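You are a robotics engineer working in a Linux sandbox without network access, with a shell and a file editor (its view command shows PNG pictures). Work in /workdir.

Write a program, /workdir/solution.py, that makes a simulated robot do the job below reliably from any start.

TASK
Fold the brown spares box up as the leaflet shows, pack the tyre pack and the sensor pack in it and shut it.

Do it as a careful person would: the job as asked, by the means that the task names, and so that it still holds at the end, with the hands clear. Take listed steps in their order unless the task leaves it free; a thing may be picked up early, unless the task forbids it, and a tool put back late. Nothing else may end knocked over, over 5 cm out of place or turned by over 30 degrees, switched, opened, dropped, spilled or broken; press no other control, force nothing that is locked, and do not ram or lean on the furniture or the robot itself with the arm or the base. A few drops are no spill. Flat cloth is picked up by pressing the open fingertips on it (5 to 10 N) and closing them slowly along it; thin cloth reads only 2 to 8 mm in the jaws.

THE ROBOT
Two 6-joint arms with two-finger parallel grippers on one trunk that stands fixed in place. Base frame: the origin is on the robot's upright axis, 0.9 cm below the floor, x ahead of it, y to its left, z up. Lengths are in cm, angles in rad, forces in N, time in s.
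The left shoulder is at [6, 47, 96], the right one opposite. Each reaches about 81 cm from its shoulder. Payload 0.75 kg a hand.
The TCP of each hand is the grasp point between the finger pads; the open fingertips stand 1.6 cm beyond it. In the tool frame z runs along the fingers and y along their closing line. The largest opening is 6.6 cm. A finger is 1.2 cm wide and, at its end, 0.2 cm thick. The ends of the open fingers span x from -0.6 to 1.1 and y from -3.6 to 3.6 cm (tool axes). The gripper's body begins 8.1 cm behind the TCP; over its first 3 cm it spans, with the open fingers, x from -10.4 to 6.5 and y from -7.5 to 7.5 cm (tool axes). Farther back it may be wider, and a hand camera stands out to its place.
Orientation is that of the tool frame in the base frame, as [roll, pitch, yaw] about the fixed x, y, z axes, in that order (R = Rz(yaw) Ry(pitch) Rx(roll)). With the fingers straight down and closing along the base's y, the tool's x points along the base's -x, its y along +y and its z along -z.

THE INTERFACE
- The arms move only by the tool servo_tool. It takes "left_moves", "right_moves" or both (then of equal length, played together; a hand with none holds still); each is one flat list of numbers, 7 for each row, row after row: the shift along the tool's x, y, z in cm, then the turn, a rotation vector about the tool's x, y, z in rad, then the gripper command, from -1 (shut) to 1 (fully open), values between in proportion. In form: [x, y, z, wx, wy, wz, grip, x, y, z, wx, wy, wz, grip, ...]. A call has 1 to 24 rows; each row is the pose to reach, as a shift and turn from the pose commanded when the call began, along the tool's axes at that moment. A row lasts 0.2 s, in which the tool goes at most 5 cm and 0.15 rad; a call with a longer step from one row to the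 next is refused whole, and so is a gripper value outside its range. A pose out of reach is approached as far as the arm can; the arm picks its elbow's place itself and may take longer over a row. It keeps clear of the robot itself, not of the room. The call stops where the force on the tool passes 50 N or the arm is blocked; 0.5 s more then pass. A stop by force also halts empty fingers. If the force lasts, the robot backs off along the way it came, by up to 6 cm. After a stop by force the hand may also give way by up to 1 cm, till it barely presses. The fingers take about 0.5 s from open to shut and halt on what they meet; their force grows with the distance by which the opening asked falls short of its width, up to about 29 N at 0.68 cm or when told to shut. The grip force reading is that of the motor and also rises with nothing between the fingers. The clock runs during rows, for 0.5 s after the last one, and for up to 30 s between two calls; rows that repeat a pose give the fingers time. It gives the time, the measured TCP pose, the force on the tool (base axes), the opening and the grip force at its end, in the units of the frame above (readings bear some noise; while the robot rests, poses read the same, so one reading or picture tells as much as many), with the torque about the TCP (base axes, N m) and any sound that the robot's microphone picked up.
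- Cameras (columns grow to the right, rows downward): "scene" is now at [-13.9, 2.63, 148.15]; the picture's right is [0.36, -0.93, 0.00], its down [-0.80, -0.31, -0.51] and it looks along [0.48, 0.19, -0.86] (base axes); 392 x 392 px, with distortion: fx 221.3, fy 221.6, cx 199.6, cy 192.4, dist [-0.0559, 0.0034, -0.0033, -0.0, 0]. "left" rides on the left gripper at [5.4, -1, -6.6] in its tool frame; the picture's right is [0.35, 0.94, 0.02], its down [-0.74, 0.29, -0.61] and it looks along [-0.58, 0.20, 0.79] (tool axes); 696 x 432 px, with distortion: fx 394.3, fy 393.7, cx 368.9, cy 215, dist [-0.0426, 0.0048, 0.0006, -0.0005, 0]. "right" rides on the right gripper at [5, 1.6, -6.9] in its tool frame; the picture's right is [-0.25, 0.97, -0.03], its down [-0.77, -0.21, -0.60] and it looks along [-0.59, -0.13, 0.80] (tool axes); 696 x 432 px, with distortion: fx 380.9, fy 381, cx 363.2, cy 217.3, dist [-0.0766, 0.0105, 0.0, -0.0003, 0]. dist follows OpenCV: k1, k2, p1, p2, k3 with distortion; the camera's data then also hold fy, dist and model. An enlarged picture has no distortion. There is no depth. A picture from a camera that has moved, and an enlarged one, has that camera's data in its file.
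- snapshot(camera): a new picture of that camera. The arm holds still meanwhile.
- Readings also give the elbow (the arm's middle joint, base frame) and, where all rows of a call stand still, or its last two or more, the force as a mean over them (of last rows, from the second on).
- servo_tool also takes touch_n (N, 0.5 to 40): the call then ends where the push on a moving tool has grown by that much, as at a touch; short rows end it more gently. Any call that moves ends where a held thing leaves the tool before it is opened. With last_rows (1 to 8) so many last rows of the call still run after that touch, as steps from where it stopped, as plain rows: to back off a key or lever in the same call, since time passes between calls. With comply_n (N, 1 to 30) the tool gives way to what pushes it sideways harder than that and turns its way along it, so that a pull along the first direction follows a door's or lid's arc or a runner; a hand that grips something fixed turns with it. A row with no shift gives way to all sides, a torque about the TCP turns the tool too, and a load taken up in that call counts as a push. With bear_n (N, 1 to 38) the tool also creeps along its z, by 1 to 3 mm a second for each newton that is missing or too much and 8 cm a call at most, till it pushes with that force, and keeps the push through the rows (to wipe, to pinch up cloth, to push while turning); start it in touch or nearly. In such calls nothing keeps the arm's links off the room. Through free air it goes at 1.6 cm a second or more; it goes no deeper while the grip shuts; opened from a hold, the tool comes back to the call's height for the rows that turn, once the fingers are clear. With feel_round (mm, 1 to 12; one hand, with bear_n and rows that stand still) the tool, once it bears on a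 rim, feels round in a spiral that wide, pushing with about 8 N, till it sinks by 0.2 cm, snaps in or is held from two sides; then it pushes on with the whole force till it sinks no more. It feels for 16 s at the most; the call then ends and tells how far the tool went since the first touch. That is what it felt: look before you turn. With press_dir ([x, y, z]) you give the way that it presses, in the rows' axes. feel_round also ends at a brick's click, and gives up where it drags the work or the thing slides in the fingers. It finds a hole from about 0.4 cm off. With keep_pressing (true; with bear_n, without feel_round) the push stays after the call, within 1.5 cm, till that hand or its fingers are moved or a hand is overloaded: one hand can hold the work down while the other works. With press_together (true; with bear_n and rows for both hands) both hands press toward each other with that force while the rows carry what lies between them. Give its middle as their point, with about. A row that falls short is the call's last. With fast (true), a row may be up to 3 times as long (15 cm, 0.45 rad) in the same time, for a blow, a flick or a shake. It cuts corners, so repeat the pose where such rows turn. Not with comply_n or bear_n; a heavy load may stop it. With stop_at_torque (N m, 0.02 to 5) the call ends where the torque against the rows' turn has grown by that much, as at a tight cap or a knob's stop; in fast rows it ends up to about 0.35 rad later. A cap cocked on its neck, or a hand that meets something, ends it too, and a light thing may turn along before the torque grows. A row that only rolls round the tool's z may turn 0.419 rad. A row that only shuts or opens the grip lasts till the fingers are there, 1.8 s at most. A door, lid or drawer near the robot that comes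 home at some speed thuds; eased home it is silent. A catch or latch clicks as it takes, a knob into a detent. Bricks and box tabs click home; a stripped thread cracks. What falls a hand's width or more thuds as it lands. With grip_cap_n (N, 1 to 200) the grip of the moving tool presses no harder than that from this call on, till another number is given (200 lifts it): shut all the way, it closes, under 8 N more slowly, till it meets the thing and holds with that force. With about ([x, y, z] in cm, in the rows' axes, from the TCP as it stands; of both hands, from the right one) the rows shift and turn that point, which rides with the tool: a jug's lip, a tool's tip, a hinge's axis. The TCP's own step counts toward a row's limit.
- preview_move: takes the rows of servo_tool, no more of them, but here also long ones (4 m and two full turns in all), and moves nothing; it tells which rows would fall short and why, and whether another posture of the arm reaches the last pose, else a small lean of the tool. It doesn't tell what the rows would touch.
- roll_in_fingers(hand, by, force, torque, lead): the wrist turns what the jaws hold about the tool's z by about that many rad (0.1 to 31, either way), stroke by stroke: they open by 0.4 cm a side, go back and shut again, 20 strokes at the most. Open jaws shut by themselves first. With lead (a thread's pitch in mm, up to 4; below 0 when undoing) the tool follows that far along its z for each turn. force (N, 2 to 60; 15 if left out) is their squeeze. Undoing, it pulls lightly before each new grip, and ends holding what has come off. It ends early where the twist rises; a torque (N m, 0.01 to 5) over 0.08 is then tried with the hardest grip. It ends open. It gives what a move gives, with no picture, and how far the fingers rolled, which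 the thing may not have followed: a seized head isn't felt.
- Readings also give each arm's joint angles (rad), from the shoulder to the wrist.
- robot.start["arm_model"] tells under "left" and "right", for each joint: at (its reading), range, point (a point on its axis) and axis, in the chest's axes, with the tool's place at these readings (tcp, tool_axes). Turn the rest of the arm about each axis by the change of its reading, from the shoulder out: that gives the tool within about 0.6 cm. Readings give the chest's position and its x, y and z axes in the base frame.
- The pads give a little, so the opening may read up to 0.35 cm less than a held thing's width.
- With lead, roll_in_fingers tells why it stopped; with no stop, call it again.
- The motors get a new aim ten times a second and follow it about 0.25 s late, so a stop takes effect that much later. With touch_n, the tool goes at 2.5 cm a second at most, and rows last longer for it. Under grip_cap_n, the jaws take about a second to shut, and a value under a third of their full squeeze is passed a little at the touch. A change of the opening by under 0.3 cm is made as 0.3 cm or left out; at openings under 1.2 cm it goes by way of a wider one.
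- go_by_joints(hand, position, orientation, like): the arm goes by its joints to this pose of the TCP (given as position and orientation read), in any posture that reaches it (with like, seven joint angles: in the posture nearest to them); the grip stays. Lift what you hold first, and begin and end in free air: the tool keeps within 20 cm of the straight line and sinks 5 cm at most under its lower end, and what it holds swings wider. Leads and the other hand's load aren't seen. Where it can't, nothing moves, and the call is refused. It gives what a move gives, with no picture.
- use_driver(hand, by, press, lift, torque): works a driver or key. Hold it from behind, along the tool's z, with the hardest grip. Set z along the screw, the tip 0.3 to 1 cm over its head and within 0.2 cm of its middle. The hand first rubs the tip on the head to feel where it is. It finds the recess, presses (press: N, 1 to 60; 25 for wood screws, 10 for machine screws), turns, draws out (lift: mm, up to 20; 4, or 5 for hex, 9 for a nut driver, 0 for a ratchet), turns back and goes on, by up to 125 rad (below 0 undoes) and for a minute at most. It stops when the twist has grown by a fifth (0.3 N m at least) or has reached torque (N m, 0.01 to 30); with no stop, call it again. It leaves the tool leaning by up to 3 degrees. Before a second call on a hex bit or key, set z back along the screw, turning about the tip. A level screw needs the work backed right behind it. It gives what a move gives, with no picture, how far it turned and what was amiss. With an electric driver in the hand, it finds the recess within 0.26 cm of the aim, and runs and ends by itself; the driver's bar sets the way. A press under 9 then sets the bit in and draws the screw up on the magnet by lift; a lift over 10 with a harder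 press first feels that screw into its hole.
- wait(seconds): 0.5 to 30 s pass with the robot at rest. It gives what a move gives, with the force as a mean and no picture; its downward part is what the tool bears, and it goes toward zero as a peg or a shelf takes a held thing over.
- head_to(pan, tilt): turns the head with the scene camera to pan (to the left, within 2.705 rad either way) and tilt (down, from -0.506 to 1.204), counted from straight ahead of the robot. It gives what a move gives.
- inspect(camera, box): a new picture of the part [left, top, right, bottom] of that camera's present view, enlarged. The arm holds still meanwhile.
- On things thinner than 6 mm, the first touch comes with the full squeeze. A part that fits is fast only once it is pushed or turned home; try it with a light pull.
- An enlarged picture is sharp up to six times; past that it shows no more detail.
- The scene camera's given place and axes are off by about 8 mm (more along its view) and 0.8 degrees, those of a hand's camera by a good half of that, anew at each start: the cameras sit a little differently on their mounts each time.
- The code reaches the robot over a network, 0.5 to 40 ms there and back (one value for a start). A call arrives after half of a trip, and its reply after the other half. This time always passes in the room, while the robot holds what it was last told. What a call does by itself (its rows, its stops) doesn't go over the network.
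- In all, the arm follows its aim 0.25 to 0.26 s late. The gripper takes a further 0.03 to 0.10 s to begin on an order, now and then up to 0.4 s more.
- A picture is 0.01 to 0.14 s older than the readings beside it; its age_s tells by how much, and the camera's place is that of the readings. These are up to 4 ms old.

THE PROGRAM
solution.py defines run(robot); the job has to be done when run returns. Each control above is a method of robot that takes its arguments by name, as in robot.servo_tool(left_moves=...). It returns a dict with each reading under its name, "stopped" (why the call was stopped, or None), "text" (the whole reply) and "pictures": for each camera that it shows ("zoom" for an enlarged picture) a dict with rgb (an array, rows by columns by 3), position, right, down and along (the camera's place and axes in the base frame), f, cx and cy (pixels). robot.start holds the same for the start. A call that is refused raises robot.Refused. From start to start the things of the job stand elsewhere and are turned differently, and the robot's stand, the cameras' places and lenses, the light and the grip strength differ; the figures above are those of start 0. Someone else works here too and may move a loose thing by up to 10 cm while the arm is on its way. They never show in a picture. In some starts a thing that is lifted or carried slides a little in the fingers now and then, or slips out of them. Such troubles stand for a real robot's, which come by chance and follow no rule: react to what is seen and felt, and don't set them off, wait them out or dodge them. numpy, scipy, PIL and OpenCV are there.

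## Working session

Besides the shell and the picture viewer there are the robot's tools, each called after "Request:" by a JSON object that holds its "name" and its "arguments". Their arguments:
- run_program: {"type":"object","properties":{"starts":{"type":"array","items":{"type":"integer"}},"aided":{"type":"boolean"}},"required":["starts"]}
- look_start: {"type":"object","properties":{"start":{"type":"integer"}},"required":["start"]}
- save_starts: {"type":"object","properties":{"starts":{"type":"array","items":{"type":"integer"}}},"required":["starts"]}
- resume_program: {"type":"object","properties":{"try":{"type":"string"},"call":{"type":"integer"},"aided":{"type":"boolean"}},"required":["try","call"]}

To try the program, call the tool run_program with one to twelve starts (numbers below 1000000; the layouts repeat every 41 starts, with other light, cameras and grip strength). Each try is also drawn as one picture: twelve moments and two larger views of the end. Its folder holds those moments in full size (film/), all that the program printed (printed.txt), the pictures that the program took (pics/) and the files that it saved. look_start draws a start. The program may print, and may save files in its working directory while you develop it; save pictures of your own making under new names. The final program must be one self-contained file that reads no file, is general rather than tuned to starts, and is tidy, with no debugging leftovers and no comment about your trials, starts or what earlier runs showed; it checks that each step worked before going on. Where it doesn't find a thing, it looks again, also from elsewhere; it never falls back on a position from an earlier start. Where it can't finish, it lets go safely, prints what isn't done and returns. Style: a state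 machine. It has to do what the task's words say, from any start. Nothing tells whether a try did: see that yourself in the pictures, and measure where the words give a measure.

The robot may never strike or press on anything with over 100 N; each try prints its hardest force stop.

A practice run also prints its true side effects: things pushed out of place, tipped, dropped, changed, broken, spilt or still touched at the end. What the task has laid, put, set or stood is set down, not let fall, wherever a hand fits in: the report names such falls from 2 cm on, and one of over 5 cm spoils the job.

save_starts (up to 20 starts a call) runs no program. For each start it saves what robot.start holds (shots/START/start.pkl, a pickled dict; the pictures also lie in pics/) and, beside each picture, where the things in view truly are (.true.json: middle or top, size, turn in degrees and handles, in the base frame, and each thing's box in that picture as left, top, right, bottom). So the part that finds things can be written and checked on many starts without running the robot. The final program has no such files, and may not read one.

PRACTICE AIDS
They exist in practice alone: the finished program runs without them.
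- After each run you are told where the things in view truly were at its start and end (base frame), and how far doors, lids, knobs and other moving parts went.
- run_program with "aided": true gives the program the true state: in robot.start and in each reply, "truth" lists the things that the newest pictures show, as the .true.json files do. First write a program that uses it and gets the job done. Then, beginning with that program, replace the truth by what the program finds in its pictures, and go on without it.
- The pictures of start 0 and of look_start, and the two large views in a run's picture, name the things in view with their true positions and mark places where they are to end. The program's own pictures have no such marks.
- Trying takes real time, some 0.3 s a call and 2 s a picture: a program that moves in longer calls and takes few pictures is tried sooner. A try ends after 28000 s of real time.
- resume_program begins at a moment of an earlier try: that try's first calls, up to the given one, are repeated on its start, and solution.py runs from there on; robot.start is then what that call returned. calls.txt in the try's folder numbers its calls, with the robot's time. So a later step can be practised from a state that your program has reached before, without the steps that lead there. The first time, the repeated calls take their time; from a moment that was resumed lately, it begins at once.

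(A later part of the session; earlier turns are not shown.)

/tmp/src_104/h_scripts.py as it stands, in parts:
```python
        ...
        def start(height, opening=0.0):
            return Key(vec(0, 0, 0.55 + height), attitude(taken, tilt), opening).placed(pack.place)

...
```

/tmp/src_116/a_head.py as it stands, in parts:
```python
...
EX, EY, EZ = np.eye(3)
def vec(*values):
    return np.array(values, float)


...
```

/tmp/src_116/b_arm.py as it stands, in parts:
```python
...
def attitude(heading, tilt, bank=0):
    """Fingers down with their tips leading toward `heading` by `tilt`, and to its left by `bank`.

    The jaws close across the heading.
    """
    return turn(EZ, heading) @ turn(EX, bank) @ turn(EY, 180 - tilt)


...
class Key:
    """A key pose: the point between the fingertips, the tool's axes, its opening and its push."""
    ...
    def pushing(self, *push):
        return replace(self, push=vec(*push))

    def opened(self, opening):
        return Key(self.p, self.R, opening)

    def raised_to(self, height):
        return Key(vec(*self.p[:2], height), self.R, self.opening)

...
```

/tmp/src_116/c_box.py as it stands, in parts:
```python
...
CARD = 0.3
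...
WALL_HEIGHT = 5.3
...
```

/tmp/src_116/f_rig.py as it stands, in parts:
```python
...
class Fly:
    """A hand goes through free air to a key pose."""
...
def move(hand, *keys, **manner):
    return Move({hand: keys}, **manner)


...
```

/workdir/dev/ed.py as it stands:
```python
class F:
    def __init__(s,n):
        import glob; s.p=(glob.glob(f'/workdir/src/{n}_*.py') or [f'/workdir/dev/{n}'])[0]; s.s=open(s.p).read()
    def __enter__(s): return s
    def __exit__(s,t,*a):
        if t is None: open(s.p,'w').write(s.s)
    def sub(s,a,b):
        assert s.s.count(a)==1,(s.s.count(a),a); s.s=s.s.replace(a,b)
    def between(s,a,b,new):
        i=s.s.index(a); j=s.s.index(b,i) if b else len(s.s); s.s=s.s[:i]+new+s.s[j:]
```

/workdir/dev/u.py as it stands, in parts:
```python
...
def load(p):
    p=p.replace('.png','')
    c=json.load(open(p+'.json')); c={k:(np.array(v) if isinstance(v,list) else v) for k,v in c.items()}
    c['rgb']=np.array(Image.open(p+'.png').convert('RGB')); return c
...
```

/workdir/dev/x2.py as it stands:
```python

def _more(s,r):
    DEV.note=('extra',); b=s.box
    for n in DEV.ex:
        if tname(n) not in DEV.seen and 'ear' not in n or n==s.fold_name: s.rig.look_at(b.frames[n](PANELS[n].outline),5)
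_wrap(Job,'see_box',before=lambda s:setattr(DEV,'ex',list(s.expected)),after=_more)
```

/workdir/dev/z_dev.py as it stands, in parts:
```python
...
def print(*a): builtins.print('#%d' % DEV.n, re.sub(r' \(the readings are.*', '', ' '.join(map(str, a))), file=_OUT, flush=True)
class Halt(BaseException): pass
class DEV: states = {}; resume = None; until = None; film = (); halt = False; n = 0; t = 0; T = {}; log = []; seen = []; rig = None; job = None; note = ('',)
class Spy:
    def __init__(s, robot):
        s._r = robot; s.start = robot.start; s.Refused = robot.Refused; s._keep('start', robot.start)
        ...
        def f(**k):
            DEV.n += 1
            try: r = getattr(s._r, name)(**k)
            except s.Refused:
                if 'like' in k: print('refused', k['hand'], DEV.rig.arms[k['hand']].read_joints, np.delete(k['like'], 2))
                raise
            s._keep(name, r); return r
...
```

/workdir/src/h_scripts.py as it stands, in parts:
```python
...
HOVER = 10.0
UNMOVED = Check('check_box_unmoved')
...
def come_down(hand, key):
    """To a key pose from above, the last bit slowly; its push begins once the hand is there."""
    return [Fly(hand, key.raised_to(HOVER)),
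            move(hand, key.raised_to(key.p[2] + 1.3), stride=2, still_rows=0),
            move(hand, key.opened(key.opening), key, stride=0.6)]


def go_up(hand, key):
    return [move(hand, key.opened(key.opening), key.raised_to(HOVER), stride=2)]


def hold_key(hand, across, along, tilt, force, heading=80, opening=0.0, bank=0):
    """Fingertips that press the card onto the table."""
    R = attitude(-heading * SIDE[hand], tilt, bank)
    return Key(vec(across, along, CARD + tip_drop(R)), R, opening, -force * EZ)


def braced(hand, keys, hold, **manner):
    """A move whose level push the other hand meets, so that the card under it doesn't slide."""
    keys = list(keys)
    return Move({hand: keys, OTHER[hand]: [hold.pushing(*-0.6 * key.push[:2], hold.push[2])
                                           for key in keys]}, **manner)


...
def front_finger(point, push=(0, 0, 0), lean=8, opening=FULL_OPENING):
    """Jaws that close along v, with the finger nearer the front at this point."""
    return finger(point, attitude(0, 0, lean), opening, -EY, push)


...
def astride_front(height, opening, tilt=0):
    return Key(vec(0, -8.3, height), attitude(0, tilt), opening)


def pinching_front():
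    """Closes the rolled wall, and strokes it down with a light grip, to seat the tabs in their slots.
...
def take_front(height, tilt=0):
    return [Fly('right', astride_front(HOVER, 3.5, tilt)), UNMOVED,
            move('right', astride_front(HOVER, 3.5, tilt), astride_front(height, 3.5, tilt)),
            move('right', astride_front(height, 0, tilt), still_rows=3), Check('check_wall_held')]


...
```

Request:
{"name": "resume_program", "arguments": {"try": "122_start60", "call": 518, "aided": true}}

```text
start 60: the program ran to its end; ended at 865 s after 37 calls; force stops 0; side effects: none; picture: runs/123_start60/film.png
truly, at the start (base frame, cm): brown spares box middle [31.2, 11.1, 73.9], turned 5.0 degrees; tyre pack middle [43.9, -13.5, 74.6], turned -33.0 degrees; brown spares box inside top [31.2, 11.3, 74.0], turned 5.0 degrees; sensor pack middle [33.2, -37.3, 74.6], turned 112.0 degrees; brown spares box right side middle [42.5, 12.0, 73.9], turned to -0.0 degrees (shut 90.0, open 0.0); brown spares box back wall middle [30.3, 22.4, 73.9], turned to -0.0 degrees (shut 90.0, open 0.0); brown spares box front wall middle [32.1, -0.2, 73.9], turned to -0.0 degrees (shut 90.0, open 0.0); brown spares box right back ear middle [41.6, 23.2, 73.9], turned to 0.0 degrees (shut 90.0, open 0.0); brown spares box left side middle [20.0, 10.2, 73.9], turned to -0.0 degrees (shut 90.0, open 0.0); brown spares box right front ear middle [43.4, 0.8, 73.9], turned to -0.0 degrees (shut 90.0, open 0.0); brown spares box wall top middle [32.4, -3.2, 73.9], turned to -0.0 degrees (shut 90.0, open 0.0); brown spares box inner wall middle [32.6, -6.1, 73.9], turned to -0.0 degrees (shut 90.0, open 0.0); brown spares box left front ear middle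 [20.9, -1.0, 73.9], turned to -0.0 degrees (shut 90.0, open 0.0); brown spares box lid middle [29.5, 33.1, 73.9], turned to 0.0 degrees (shut 90.0, open 0.0); brown spares box right lid wing middle [39.7, 34.3, 73.9], turned to 0.0 degrees (shut 90.0, open 0.0); spares box leaflet middle [66.0, 15.6, 87.0], turned -68.0 degrees
truly, at the end (base frame, cm): brown spares box middle [42.0, -12.9, 73.9], turned 4.0 degrees; tyre pack middle [56.7, -40.7, 74.6], turned 7.0 degrees; brown spares box inside top [42.0, -12.7, 74.0], turned 4.0 degrees; sensor pack middle [26.7, -42.7, 74.6], turned 108.0 degrees; brown spares box lid flap middle [39.8, 17.5, 82.2], turned to -0.8 degrees (shut 90.0, open 0.0); brown spares box wall top middle [42.7, -21.3, 79.2], turned to 87.6 degrees (shut 90.0, open 0.0); brown spares box front wall middle [42.7, -21.6, 76.5], turned to 88.8 degrees (shut 90.0, open 0.0); brown spares box inner wall middle [42.6, -20.2, 76.7], turned to 76.1 degrees (shut 90.0, open 0.0); brown spares box right front ear middle [48.4, -20.8, 76.6], turned to 89.5 degrees (shut 90.0, open 0.0); brown spares box left side middle [33.4, -13.5, 76.5], turned to 89.0 degrees (shut 90.0, open 0.0)
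truly, parts that move: brown spares box right side turns from 90 (shut) to 0 (open) degrees: -0 at the start, -0 to 141.3 on the way, 89 at the end; brown spares box back wall turns from 90 (shut) to 0 (open) degrees: -0 at the start, -1.1 to 9.1 on the way, -0 at the end; brown spares box front wall turns from 90 (shut) to 0 (open) degrees: -0 at the start, -0 to 91.8 on the way, 88.8 at the end; brown spares box right back ear turns from 90 (shut) to 0 (open) degrees: 0 at the start, -13.8 to 131 on the way, 58.9 at the end; brown spares box left side turns from 90 (shut) to 0 (open) degrees: -0 at the start, -0 to 143.2 on the way, 89 at the end; brown spares box right front ear turns from 90 (shut) to 0 (open) degrees: -0 at the start, -13.8 to 137.9 on the way, 89.5 at the end; brown spares box wall top turns from 90 (shut) to 0 (open) degrees: -0 at the start, -0.1 to 117.9 on the way, 87.6 at the end; brown spares box inner wall turns from 90 (shut) to 0 (open) degrees: -0 at the start, -0 to 77.7 on the way, 76.1 at the end
```

```bash
cd /workdir && dev/q 1 .; dev/rs 122_start54 392 "DEV.film=('front','roll','lock',); DEV.only='right'; DEV.view=[[-12,-17,0],[12,2,9]]; DEV.until=lambda s: s.tries['lock']>0 or 'wing' in s.fold_name" x2.py
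```

```text
== runs/123_start60
#522 nS=89 fS=90 FW=90 WT=62(91) IW=95(71) LID=24 at 42.0 -11.6 5 > lock
#526 WT=91 IW=71 r d[0. 0.2 0.2] F[2 2 3] w5.0
#528 WT=86 IW=77 r d[0.1 0.7 0.3] F[7 6 1] w2.3
#530 WT=88 r d[0.1 0.4 0.8] F[6 6 3] w1.8
#532 IW=75 r d[0. 0.3 0.2] F[ 3 2 -4] w1.8
#534 r d[-0. 0.3 0.2] F[ 2 2 -4] w1.8
#536 r d[-0.3 0.4 -0.8] F[ 7 6 16] w2.1
#538 LID=26 moved[ 0.1 -0.5 0.7] r d[-0.1 0.2 0. ] F[5 4 0] w2.1
#540 IW=77 r d[-0. 0.1 0. ] F[ 5 4 -1] w2.1
#542 moved[-0.1 -0.6 -0.2] r d[-0.5 -0.1 -0.9] F[ 0 2 15] w2.1
#546 r d[0. 0. 0.1] F[2 0 5] w0.0
#548 r d[-0.1 -0.1 -0.1] F[ 2 2 27] w0.0
#550 r d[-0. -0. -0.1] F[ 3 1 27] w0.0
#555 IW=95(76) at 42.1 -12.4 5 > lock
#555 sim 863 real 54 cpu 12
/workdir/runs/122_start54
```

Request:
{"name": "resume_program", "arguments": {"try": "122_start54", "call": 392, "aided": true}}

```text
start 54: the program ran to its end; ended at 809 s after 119 calls; force stops 0; side effects: none; picture: runs/124_start54/film.png
truly, at the start (base frame, cm): brown spares box middle [32.4, 9.2, 73.2], turned -16.0 degrees; tyre pack middle [50.4, -21.5, 74.0], turned -26.0 degrees; brown spares box inside top [32.5, 9.4, 73.3], turned -16.0 degrees; sensor pack middle [30.5, -18.0, 73.9], turned 65.0 degrees; brown spares box back wall middle [35.5, 20.1, 73.2], turned to -0.0 degrees (shut 90.0, open 0.0); brown spares box left side middle [21.5, 12.3, 73.2], turned to -0.0 degrees (shut 90.0, open 0.0); brown spares box left back ear middle [24.6, 23.1, 73.2], turned to 0.0 degrees (shut 90.0, open 0.0); brown spares box right side middle [43.3, 6.1, 73.2], turned to -0.0 degrees (shut 90.0, open 0.0); brown spares box inner wall middle [27.7, -7.4, 73.2], turned to -0.0 degrees (shut 90.0, open 0.0); brown spares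 box right front ear middle [40.2, -4.7, 73.2], turned to -0.0 degrees (shut 90.0, open 0.0); brown spares box right back ear middle [46.3, 17.0, 73.2], turned to 0.0 degrees (shut 90.0, open 0.0); brown spares box wall top middle [28.5, -4.6, 73.2], turned to -0.0 degrees (shut 90.0, open 0.0); brown spares box front wall middle [29.3, -1.7, 73.2], turned to -0.0 degrees (shut 90.0, open 0.0); brown spares box lid middle [38.4, 30.5, 73.2], turned to 0.0 degrees (shut 90.0, open 0.0); brown spares box left lid wing middle [28.6, 33.6, 73.2], turned to 0.0 degrees (shut 90.0, open 0.0); brown spares box right lid wing middle [48.4, 28.0, 73.2], turned to 0.0 degrees (shut 90.0, open 0.0)
truly, at the end (base frame, cm): brown spares box middle [43.1, -11.6, 73.2], turned 8.0 degrees; tyre pack middle [52.8, -39.3, 74.0], turned -170.0 degrees; brown spares box inside top [43.0, -11.4, 73.3], turned 8.0 degrees; sensor pack middle [30.4, -36.4, 73.9], turned 23.0 degrees; brown spares box lid flap middle [38.6, 18.4, 81.7], turned to 1.2 degrees (shut 90.0, open 0.0); brown spares box wall top middle [44.3, -19.9, 78.5], turned to 89.5 degrees (shut 90.0, open 0.0); brown spares box front wall middle [44.4, -20.2, 75.8], turned to 89.5 degrees (shut 90.0, open 0.0); brown spares box inner wall middle [44.2, -19.5, 75.9], turned to 89.7 degrees (shut 90.0, open 0.0); brown spares box right front ear middle [50.0, -19.0, 75.9], turned to 89.6 degrees (shut 90.0, open 0.0); brown spares box left side middle [34.5, -12.9, 75.9], turned to 89.2 degrees (shut 90.0, open 0.0)
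truly, parts that move: brown spares box back wall turns from 90 (shut) to 0 (open) degrees: -0 at the start, -2.3 to 4.5 on the way, -0.8 at the end; brown spares box left side turns from 90 (shut) to 0 (open) degrees: -0 at the start, -0 to 143.6 on the way, 89.2 at the end; brown spares box left back ear turns from 90 (shut) to 0 (open) degrees: 0 at the start, -20.5 to 153.8 on the way, 87.3 at the end; brown spares box right side turns from 90 (shut) to 0 (open) degrees: -0 at the start, -0 to 147 on the way, 89.2 at the end; brown spares box inner wall turns from 90 (shut) to 0 (open) degrees: -0 at the start, -0 to 120.4 on the way, 89.7 at the end; brown spares box right front ear turns from 90 (shut) to 0 (open) degrees: -0 at the start, -28.5 to 142.2 on the way, 89.6 at the end; brown spares box right back ear turns from 90 (shut) to 0 (open) degrees: 0 at the start, -28.4 to 156.5 on the way, 92.9 at the end; brown spares box wall top turns from 90 (shut) to 0 (open) degrees: -0 at the start, -0 to 103.6 on the way, 89.5 at the end
```

```bash
cd /workdir && dev/q 1 .
```

```text
== runs/124_start54
#397 nS=77 fS=80 FW=18 LID=22 at 42.5 -11.8 6 > front
#404 fS=78 FW=21 LID=25 r d[-0. 0.1 0. ] F[ 9 0 -6] w4.5
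#406 FW=33 WT=4 IW=2 BW=3 r d[ 0.1 -0.2 0.1] F[ 7 -1 0] w0.2
#408 FW=5 WT=80 IW=5 BW=-0 r d[ 0.1 0. -0.1] F[ -5 -11 7] w0.2
#410 FW=3 WT=82 r d[0.1 0. 0. ] F[-3 -2 5] w0.2
#412 FW=15 WT=103 IW=8 r d[0.1 0.1 0.3] F[ -9 -16 13] w0.2
#415 FW=25 WT=70 IW=2 BW=2 r d[ 0.2 -0.3 -0.2] F[12 6 -6] w0.2
#422 WT=64(59) > roll
#429 nS=78 fS=78 FW=18 WT=59 LID=25 r d[0.1 0.1 0.2] F[-8 0 5] w0.0
#431 r d[-0. 0.2 0.2] F[-8 -3 5] w0.0
#433 FW=67 r d[ 0.4 -0.3 0.4] F[-8 -6 7] w0.0
#435 FW=86 WT=58 r d[-0.2 0.7 0.4] F[ 8 -1 -8] w5.0
#437 nS=80 fS=80 FW=91 r d[-0.2 0.6 0.4] F[-2 -4 -5] w5.0
#439 WT=61 IW=2 r d[-0.2 0.4 0.2] F[-2 -3 -5] w5.3
#441 nS=86 fS=86 WT=76 IW=9 r d[-0.2 0.5 0.5] F[-5 -4 2] w4.5
#443 FW=86 WT=60 IW=2 r d[-0.2 0.2 0.1] F[-8 -3 3] w6.0
#445 FW=89 WT=66 r d[-0.1 0.4 0.1] F[ 6 -2 -7] w5.2
#447 FW=91 WT=75 IW=5 r d[-0.1 0.5 0.2] F[-2 -2 -4] w4.9
#449 nS=88 fS=89 WT=85 IW=9 r d[-0.2 0.4 0.2] F[-3 -4 -3] w4.6
#451 nS=90 fS=90 WT=96 r d[-0.1 0.4 0.2] F[-7 -4 1] w4.3
#453 WT=99 IW=32 r d[0.1 0.2 0.2] F[-9 -7 9] w4.0
#455 WT=83 IW=81 r d[0.1 0.8 0.6] F[9 8 4] w2.0
#457 nS=88 WT=67 IW=113 r d[0.2 0.1 1. ] F[3 3 9] w0.8
#459 WT=73 IW=98 r d[0.2 0.3 0.4] F[ 7 6 -3] w1.4
#461 IW=100 r d[0.2 0.3 0.4] F[3 4 1] w1.2
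#463 r d[-0.6 0.3 -1.1] F[ 5 7 12] w1.7
#465 r d[-0.1 0.3 -0.1] F[ 1 3 -6] w1.5
#467 WT=70 IW=104 r d[-0.1 0.3 -0.1] F[-3 1 -2] w1.2
#469 r d[-0.7 0.2 -1.3] F[ 9 8 10] w1.6
#476 nS=86 fS=91 FW=90 WT=75(70) IW=98(105) > lock
#480 nS=88 WT=70 IW=105 r d[-0. 0.2 0.1] F[1 0 4] w5.0
#482 WT=68 IW=112 r d[0.1 0.2 0.2] F[-4 -3 1] w1.2
#484 WT=64 IW=116 r d[0.2 0.2 0.6] F[-1 0 -2] w1.1
#486 WT=59 IW=120 BW=-2 moved[0.4 0.2 0.9] r d[0.5 0.1 0.8] F[10 7 1] w0.8
#488 WT=68 IW=104 LID=26 r d[0.5 0.2 0.8] F[12 8 -6] w1.4
#490 WT=70 IW=108 moved[ 0.2 0. -0.1] r d[0.4 0.1 0.8] F[6 4 0] w0.9
#492 BW=-0 moved[-0.2 -0.6 -0.3] r d[-1.1 -0.8 -1.5] F[2 2 4] w1.5
#494 moved[ 0.2 -0.3 1.9] r d[0.4 0.2 0.9] F[-2 1 -6] w1.5
#496 moved[0.2 0.1 1.7] r d[0.5 0.3 1. ] F[-1 0 1] w0.9
#498 WT=77 IW=102 moved[-0.1 -0.5 0.9] r d[-1. -0.8 -1.6] F[4 2 3] w1.5
#502 LID=28 moved[ 0.2 -0.4 2.4] r d[-0. 0.1 0.1] F[3 1 4] w0.0
#503 MSG ['heard: click, click']
#504 WT=89 IW=91 r d[-0.1 0.1 -0.2] F[ 2 2 26] w0.0
#506 r d[-0.1 0.1 -0.2] F[ 1 0 25] w0.0
#511 WT=78(90) IW=98(90) LID=26 at 42.8 -12.0 8 > near back ear
#511 sim 806 real 176 cpu 18
```

```bash
cd /workdir && python3 - <<'E'
import sys; sys.path.insert(0,'dev')
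from ed import F
with F('h') as f:
    f.sub("wall_top=58, top=117","wall_top=58, top=112")
    f.sub("*(move('right', key) for key in keys), *pinching_front()]","*(move('right', key) for key in keys)]")
    f.sub("""        hold = hold_key('left', 0, 2.3, tilt, 22)
        yield [*come_down('left', hold), *moves, *go_up('left', hold)]""","""        hold = hold_key('left', 0, 2.3, tilt, 22)
        yield [*come_down('left', hold), *moves, *pinching_front(hold), *go_up('left', hold)]""")
    f.between("def pinching_front(","def take_front(",'''def pinching_front(hold):
    """Closes the rolled wall and strokes it down with an ever lighter grip, to seat the tabs in their slots.

    The jaws close uphill on its lower edge, which lifts the tabs: they would jam on the base.
    """
    def closing(opening, push=(0, 0, 0)):
        return front_finger((0, -9.7, 1.5), push, -13, opening)

    pinch = astride_front(1.3, 0)
    return [move('right', closing(4.6, (0, 0, -2)), closing(3.8)),
            braced('right', [closing(2.4, (0, -5, 0)), replace(closing(2, (0, -10, 0)), opening=1.2)], hold,
                   still_rows=4),
            braced('right', [pinch.opened(1.2).pushing(0, -5, 0), pinch], hold, still_rows=3),
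            *(move('right', pinch.pushing(0, 0, -20), grip=grip, still_rows=3, unless_clicked=True)
              for grip in (15, 10, 7, 4)),
            move('right', pinch, *[pinch.opened(2)] * 2, astride_front(2.8, 3), astride_front(7, 3),
                 front_finger((0, -15, HOVER), opening=3), stride=2, grip=4)]


def lock_scripts(angles):
    """For tabs that haven't clicked: pinches the rolled wall again, and presses on its top."""
    for heading, tilt in itertools.product((90, -90, 50), (40, 44)):
        hold = hold_key('left', 0, 2.3, tilt, 22)
        on_top = Key(vec(0, -8.05, WALL_HEIGHT + CARD), attitude(heading, 0), 0, -24 * EZ)
        yield [*come_down('left', hold), Fly('right', astride_front(HOVER, 5)), UNMOVED,
               move('right', astride_front(HOVER, 5), astride_front(2, 5)), *pinching_front(hold),
               *go_up('left', hold), Fly('left', hold_key('left', 0, 14, tilt, 0).raised_to(HOVER + 5)),
               *come_down('right', on_top), move('right', on_top, still_rows=3), *go_up('right', on_top)]


''')
E
grep '> front$' runs/122_start*/out.txt | cut -c1-45
S="DEV.film=('front','roll','lock',); DEV.only='right'; DEV.below=3; DEV.view=[[-12,-17,0],[12,2,9]]; DEV.until=lambda s: s.tries['lock']>0 or s.locked"; echo "$S" > /tmp/S
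dev/rs 122_start60 431 "$S" x2.py
```

```text
runs/122_start54/out.txt:#392 FW=18 > front
runs/122_start54/out.txt:#415 nS=74 FW=48(52)
runs/122_start60/out.txt:#431 FW=18 > front
runs/122_start64/out.txt:#411 FW=19 > front
runs/122_start66/out.txt:#396 FW=17(21) > fro
runs/122_start83/out.txt:#392 nB=84(79) FW=16
/workdir/runs/122_start60
```

Request:
{"name": "resume_program", "arguments": {"try": "122_start60", "call": 431, "aided": true}}

```text
start 60: the simulator could not run this start; take another
```

```bash
cd /workdir && dev/q 1 .
```

```text
== runs/125_start60
```

```bash
cd /workdir && ls -la runs/125_start60; cat runs/125_start60/printed.txt | tail -5; python3 -c "import solution" ; df -h /workdir /tmp | cat
```

```text
total 160
drwxr-xr-x   3 agent agent   4096 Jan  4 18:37 .
drwxr-xr-x 214 agent agent  12288 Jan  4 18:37 ..
drwxr-xr-x   2 agent agent   4096 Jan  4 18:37 .link
-rw-r--r--   1 agent agent      0 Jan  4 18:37 out.txt
-rw-r--r--   1 agent agent      0 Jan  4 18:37 printed.txt
-rw-r--r--   1 agent agent 140105 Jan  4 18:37 solution.py
Filesystem      Size  Used Avail Use% Mounted on
/dev/vda        252G  9.6G   72G  12% /
/dev/vda        252G  9.6G   72G  12% /
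```

Request:
{"name": "resume_program", "arguments": {"try": "122_start60", "call": 431, "aided": true}}

```text
start 60: the program ran to its end; ended at 967 s after 196 calls; force stops 2, the hardest at 50 N; side effects: spares box is still touched; spares box inner is still touched; picture: runs/126_start60/film.png
truly, at the start (base frame, cm): brown spares box middle [31.2, 11.1, 73.9], turned 5.0 degrees; tyre pack middle [43.9, -13.5, 74.6], turned -33.0 degrees; brown spares box inside top [31.2, 11.3, 74.0], turned 5.0 degrees; sensor pack middle [33.2, -37.3, 74.6], turned 112.0 degrees; brown spares box right side middle [42.5, 12.0, 73.9], turned to -0.0 degrees (shut 90.0, open 0.0); brown spares box back wall middle [30.3, 22.4, 73.9], turned to -0.0 degrees (shut 90.0, open 0.0); brown spares box front wall middle [32.1, -0.2, 73.9], turned to -0.0 degrees (shut 90.0, open 0.0); brown spares box right back ear middle [41.6, 23.2, 73.9], turned to 0.0 degrees (shut 90.0, open 0.0); brown spares box left side middle [20.0, 10.2, 73.9], turned to -0.0 degrees (shut 90.0, open 0.0); brown spares box right front ear middle [43.4, 0.8, 73.9], turned to -0.0 degrees (shut 90.0, open 0.0); brown spares box wall top middle [32.4, -3.2, 73.9], turned to -0.0 degrees (shut 90.0, open 0.0); brown spares box inner wall middle [32.6, -6.1, 73.9], turned to -0.0 degrees (shut 90.0, open 0.0); brown spares box left front ear middle [20.9, -1.0, 73.9], turned to -0.0 degrees (shut 90.0, open 0.0); brown spares box lid middle [29.5, 33.1, 73.9], turned to 0.0 degrees (shut 90.0, open 0.0); brown spares box right lid wing middle [39.7, 34.3, 73.9], turned to 0.0 degrees (shut 90.0, open 0.0); spares box leaflet middle [66.0, 15.6, 87.0], turned -68.0 degrees
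truly, at the end (base frame, cm): brown spares box middle [30.8, -44.9, 94.6], turned -1.0 degrees; tyre pack middle [56.7, -40.7, 74.6], turned 7.0 degrees; brown spares box inside top [30.8, -44.7, 94.6], turned -1.0 degrees; sensor pack middle [26.7, -42.7, 74.6], turned 108.0 degrees; brown spares box front wall middle [30.5, -50.5, 101.9], turned to 87.6 degrees (shut 90.0, open 0.0); brown spares box inner wall middle [30.5, -48.6, 101.4], turned to 92.0 degrees (shut 90.0, open 0.0); brown spares box wall top middle [30.4, -48.7, 104.1], turned to 60.9 degrees (shut 90.0, open 0.0); brown spares box right front ear middle [36.3, -50.2, 101.9], turned to 89.4 degrees (shut 90.0, open 0.0); brown spares box left side middle [22.0, -43.2, 96.5], turned to 88.6 degrees (shut 90.0, open 0.0); brown spares box right side middle [39.4, -43.5, 97.0], turned to 88.6 degrees (shut 90.0, open 0.0); brown spares box left back ear middle [25.2, -36.3, 91.6], turned to 84.5 degrees (shut 90.0, open 0.0); brown spares box right back ear middle [37.2, -35.5, 91.2], turned to 59.4 degrees (shut 90.0, open 0.0); brown spares box back wall middle [31.1, -35.8, 87.9], turned to -1.7 degrees (shut 90.0, open 0.0); brown spares box lid middle [31.3, -25.6, 85.3], turned to 30.6 degrees (shut 90.0, open 0.0); brown spares box left lid wing middle [21.0, -25.1, 85.0], turned to -0.3 degrees (shut 90.0, open 0.0); brown spares box right lid wing middle [41.6, -25.4, 85.6], turned to 0.5 degrees (shut 90.0, open 0.0)
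truly, parts that move: brown spares box right side turns from 90 (shut) to 0 (open) degrees: -0 at the start, -0 to 141.3 on the way, 88.6 at the end; brown spares box back wall turns from 90 (shut) to 0 (open) degrees: -0 at the start, -1.7 to 9.1 on the way, -1.7 at the end; brown spares box front wall turns from 90 (shut) to 0 (open) degrees: -0 at the start, -0 to 91.8 on the way, 87.6 at the end; brown spares box right back ear turns from 90 (shut) to 0 (open) degrees: 0 at the start, -13.8 to 131 on the way, 59.4 at the end; brown spares box left side turns from 90 (shut) to 0 (open) degrees: -0 at the start, -0 to 143.2 on the way, 88.6 at the end; brown spares box right front ear turns from 90 (shut) to 0 (open) degrees: -0 at the start, -13.8 to 137.9 on the way, 89.4 at the end; brown spares box wall top turns from 90 (shut) to 0 (open) degrees: -0 at the start, -0.1 to 108.1 on the way, 60.9 at the end; brown spares box inner wall turns from 90 (shut) to 0 (open) degrees: -0 at the start, -0 to 125.2 on the way, 92 at the end
```

```bash
cd /workdir && dev/q 1 .
```

```text
== runs/126_start60
#435 nS=78 fS=79 FW=18 LID=22 at 42.1 -11.6 6 > front
#442 nS=80 fS=77 FW=21 r d[-0.1 0.1 -0. ] F[ 3 -2 -8] w4.5
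#445 FW=7 WT=79 IW=3 r d[ 0.1 -0. 0.1] F[ -7 -14 9] w0.2
#447 FW=3 WT=82 IW=4 r d[ 0.1 -0. 0.1] F[-7 -4 7] w0.2
#449 FW=8 WT=108 r d[ 0.1 -0.1 -0.1] F[ -7 -15 8] w0.2
#452 FW=26 WT=71 IW=1 r d[ 0.1 -0.2 -0.2] F[11 2 -5] w0.2
#459 FW=16 WT=65 > roll
#466 nS=80 WT=62 r d[-0. 0.1 -0. ] F[-8 0 5] w0.0
#468 r d[-0.1 0.1 0.1] F[-12 -6 6] w0.0
#480 nS=88 fS=88 FW=88 WT=83 IW=50 r d[0.1 0.4 0.1] F[-9 -5 5] w4.0
#482 WT=91 IW=64 r d[-0.2 0.4 -0. ] F[3 2 0] w3.7
#484 r d[-0.1 0.3 0.4] F[ 0 3 -6] w3.6
#486 WT=92 IW=69 r d[0.1 0.8 1. ] F[ 9 21 -5] w2.5
#488 r d[0.2 0.5 1.2] F[3 2 3] w1.9
#490 r d[0.3 0.5 0.9] F[ 2 1 24] w1.9
#492 r d[0.1 0.6 0.1] F[ 6 7 14] w2.2
#494 IW=71 r d[-0. 0.7 -0. ] F[ 8 6 11] w2.3
#496 r d[-0.4 0.7 -0.5] F[6 7 8] w2.5
#498 r d[ 0.1 5.7 -8. ] F[-3 -2 0] w2.1
#505 nS=84 fS=85 FW=51 WT=99(63) IW=0(41) > roll
#512 WT=63 IW=41 r d[0. 0. 0.] F[-8 -1 5] w0.0
#514 r d[-0.1 0.5 0.2] F[-8 -1 5] w0.0
#526 nS=86 FW=87 IW=72 r d[-0.1 0.3 0.2] F[-8 -5 4] w3.9
#528 fS=87 WT=54 IW=82 r d[-0.2 0.5 0.3] F[5 6 0] w4.4
#530 FW=90 WT=42 IW=117 r d[-0.5 0.5 -0.5] F[ 5 20 -8] w2.9
#532 WT=37 IW=124 r d[-0.6 0.4 -1. ] F[ 11 8 -10] w2.1
#534 r d[-0.6 0.3 -1. ] F[ 5 4 11] w2.2
#536 r d[-0.6 0.3 -1. ] F[ 5 4 12] w2.2
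#538 r d[-0.5 0.2 -1. ] F[ 5 5 11] w2.2
#540 r d[-0.5 0.2 -1. ] F[ 5 4 10] w2.2
#541 fold: stopped in row 12 (right hand): the force on the tool passed its limit at 50 N
#548 WT=106(50) IW=0(65) LID=28 at 41.1 -12.9 3 > roll
#555 WT=50 IW=65 r d[ 0.1 0.1 -0. ] F[-7 -2 5] w0.0
#557 r d[0.1 0.3 0.1] F[-8 -2 5] w0.0
#569 nS=87 FW=87 WT=54 IW=84 r d[-0.3 0.4 -0. ] F[-7 -4 3] w4.0
#571 IW=93 r d[-0.2 0.4 -0.1] F[ 9 10 -1] w3.9
#573 FW=90 WT=38 IW=122 r d[-0.3 0.9 -0.5] F[ 14 29 -11] w2.7
#575 IW=125 moved[-0.2 0.1 -0.7] r d[-0.4 0.7 -0.9] F[ 9 9 -11] w2.1
#577 r d[-0.5 0.6 -1.1] F[11 9 9] w2.1
#579 r d[-0.5 0.6 -1.1] F[7 8 8] w2.1
#581 r d[-0.5 0.6 -1.1] F[8 8 9] w2.1
#583 WT=37 r d[-0.5 0.6 -1.1] F[ 8 7 10] w2.2
#584 fold: stopped in row 12 (right hand): the force on the tool passed its limit at 50 N
#591 look: too little of the box is in view
#594 look: the box does not look as expected
#597 look: too little of the box is in view
#600 look: the box does not look as expected
#603 look: the box does not look as expected
#606 look: too little of the box is in view
#609 look: the box does not look as expected
#612 look: too little of the box is in view
#615 look: the box does not look as expected
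#618 look: the box does not look as expected
#621 look: too little of the box is in view
#624 look: too little of the box is in view
#627 look: the box does not look as expected
#627 Stopped, because "recover" was tried too often. Not done: roll, lock, near wing lift, far wing lift, near wing, far wing, back wall lift, flap, b
#627 sim 932 real 369 cpu 54
```

```bash
cd /workdir && cat > dev/pat <<'E'
#!/usr/bin/env python3
# pat glob [from]: call patterns of plain runs
import re,sys,glob
for d in sorted(glob.glob('/workdir/runs/'+sys.argv[1]+'*')):
    L=[l.split() for l in open(d+'/calls.txt') if l[0].isdigit()]
    m={'servo_tool':'s','go_by_joints':'g','inspect':'i','snapshot':'p','wait':'w','head_to':'h'}; o=''
    for l in L:
        c=m[l[3]]
        if c=='g' and o[-2:]=='ii': o+=' %s:'%l[0]
        o+=c
    o=re.sub(r's{4,}',lambda m:'S%d'%len(m[0]),o).split()
    k=[i for i,x in enumerate(o) if re.search(r'gssgiS[123]\d',x)]
    print(d.split('/')[-1], *(o[k[0]:k[-1]+3] if k and len(sys.argv)<3 else o))
E
chmod +x dev/pat; dev/pat 116; dev/pat 111; python3 - <<'E'
import sys,glob; sys.path.insert(0,'dev')
import pickle,re,collections
G=collections.defaultdict(float)
for f in sorted(glob.glob('/tmp/data/1*.pkl')):
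    try: Lg=pickle.load(open(f,'rb'))
    except Exception: continue
    s=int(re.search(r'start(\d+)',f)[1])
    G[s]=max([G[s]]+[e['readings']['right_grasp_force'] for e in Lg])
print({k:round(v) for k,v in G.items()})
E
```

```text
116_start54 405:gssgiS30ggiii 445:gssgiS30ggiii 485:gssgiS29ggiii 524:gssgiS30ggiii 564:gssgiS28ggiii 602:gssgiS21ggipiipiipiipiipiipiipiipiipiipiipiipiipi
116_start56 395:gssgiS22ggiii 427:gisssgisswssggiii 444:gisgsswssggiii
116_start58 395:gssgiS22ggiii 427:gisssgssswssggiii 444:gisgsswssggiii
116_start60 434:gssgiS28ggiii 472:giS12giii 490:giS12giii
116_start63 457:gssgiS25ggiii 492:gisgsswssggiii 506:gisgsswssggiii
116_start64 456:gssgiS28ggiii 494:gssgiS29ggiii 533:giS8giii 547:giS12giii
116_start66 399:gssgiS21ggiii 430:giS4giii 440:gisgsswssggiii
116_start83 401:gssgiS24ggiii 435:gisssgiii 444:gisssgisswssggiii
116_start85 380:gssgiS21ggiii 411:gisssgisswssggiii 428:gisgsswssggiii
116_start87 410:gssgiS21ggiii 441:gisgsswssggiii 455:gisgsswssggiii
111_start20 390:gssgiS22ggiii 422:gisssgisswssggiii 439:giS4giii
111_start21 399:gssgiS21ggiii 430:gisssgisswssggiii 447:gisssgisswssggiii
111_start22 gghpipgspgwpgwpgwpgwpgwpggwpggwpgwpgwpgwpggspgwpgwpgwpgwpgwpgwpgwpggwpgwpgwpgiipiiiii 86:gspS6giiii 100:gspS6giiiii 115:gssissgiii 125:gssissgiii 135:gssissgiii 145:gssissgiii 155:gssissgiii 165:gssissgiii 175:gssissgiii 185:gssissgiii 195:gssissgiii 205:gssissgiii 215:gssissgiii 225:gssissgiii 235:gssissgiii 245:gssissgiii
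111_start23 gghpipgspgwpgwpgwpgwpgwpgwpggwpgwpggwpgwpggspgwpgwpgwpggwpgwpggwpgwpgwpgwpggwpgiipiiiiii 89:gspS6giiiii 104:gspS6giiiii 119:gssisssgiii 130:gssisssgiii 141:gssisssgiii 152:gssisssgiii 163:gssisssgiii 174:gssisssgiii 185:gssisssgiii 196:gssisssgiii 207:gssisssgiii 218:gssisssgiii 229:gssisssgiii 240:gssisssgiii 251:gssisssgiii 262:gssisssgiii
111_start24 399:gssgiS21ggiii 430:gisssgssswssggiii 447:gisgsswssggiii
111_start25 396:gssgiS22ggiii 428:gisssgisswssggiii 445:gisgsswssggiii
111_start26 385:gssgiS21ggiii 416:gisgsswssggiii 430:gisgsswssggiii
111_start27 396:gssgiS25ggiii 431:gisssgisswssggiii 448:gisssgisswssggiii
{10: 34, 1: 32, 0: 29, 12: 33, 13: 26, 14: 26, 15: 26, 16: 23, 18: 32, 2: 33, 5: 33, 9: 33, 17: 33, 19: 33, 44: 26, 48: 23, 49: 19, 53: 28, 6: 26, 22: 25, 23: 25, 25: 31, 54: 34, 64: 34, 66: 33, 83: 33, 60: 21}
```

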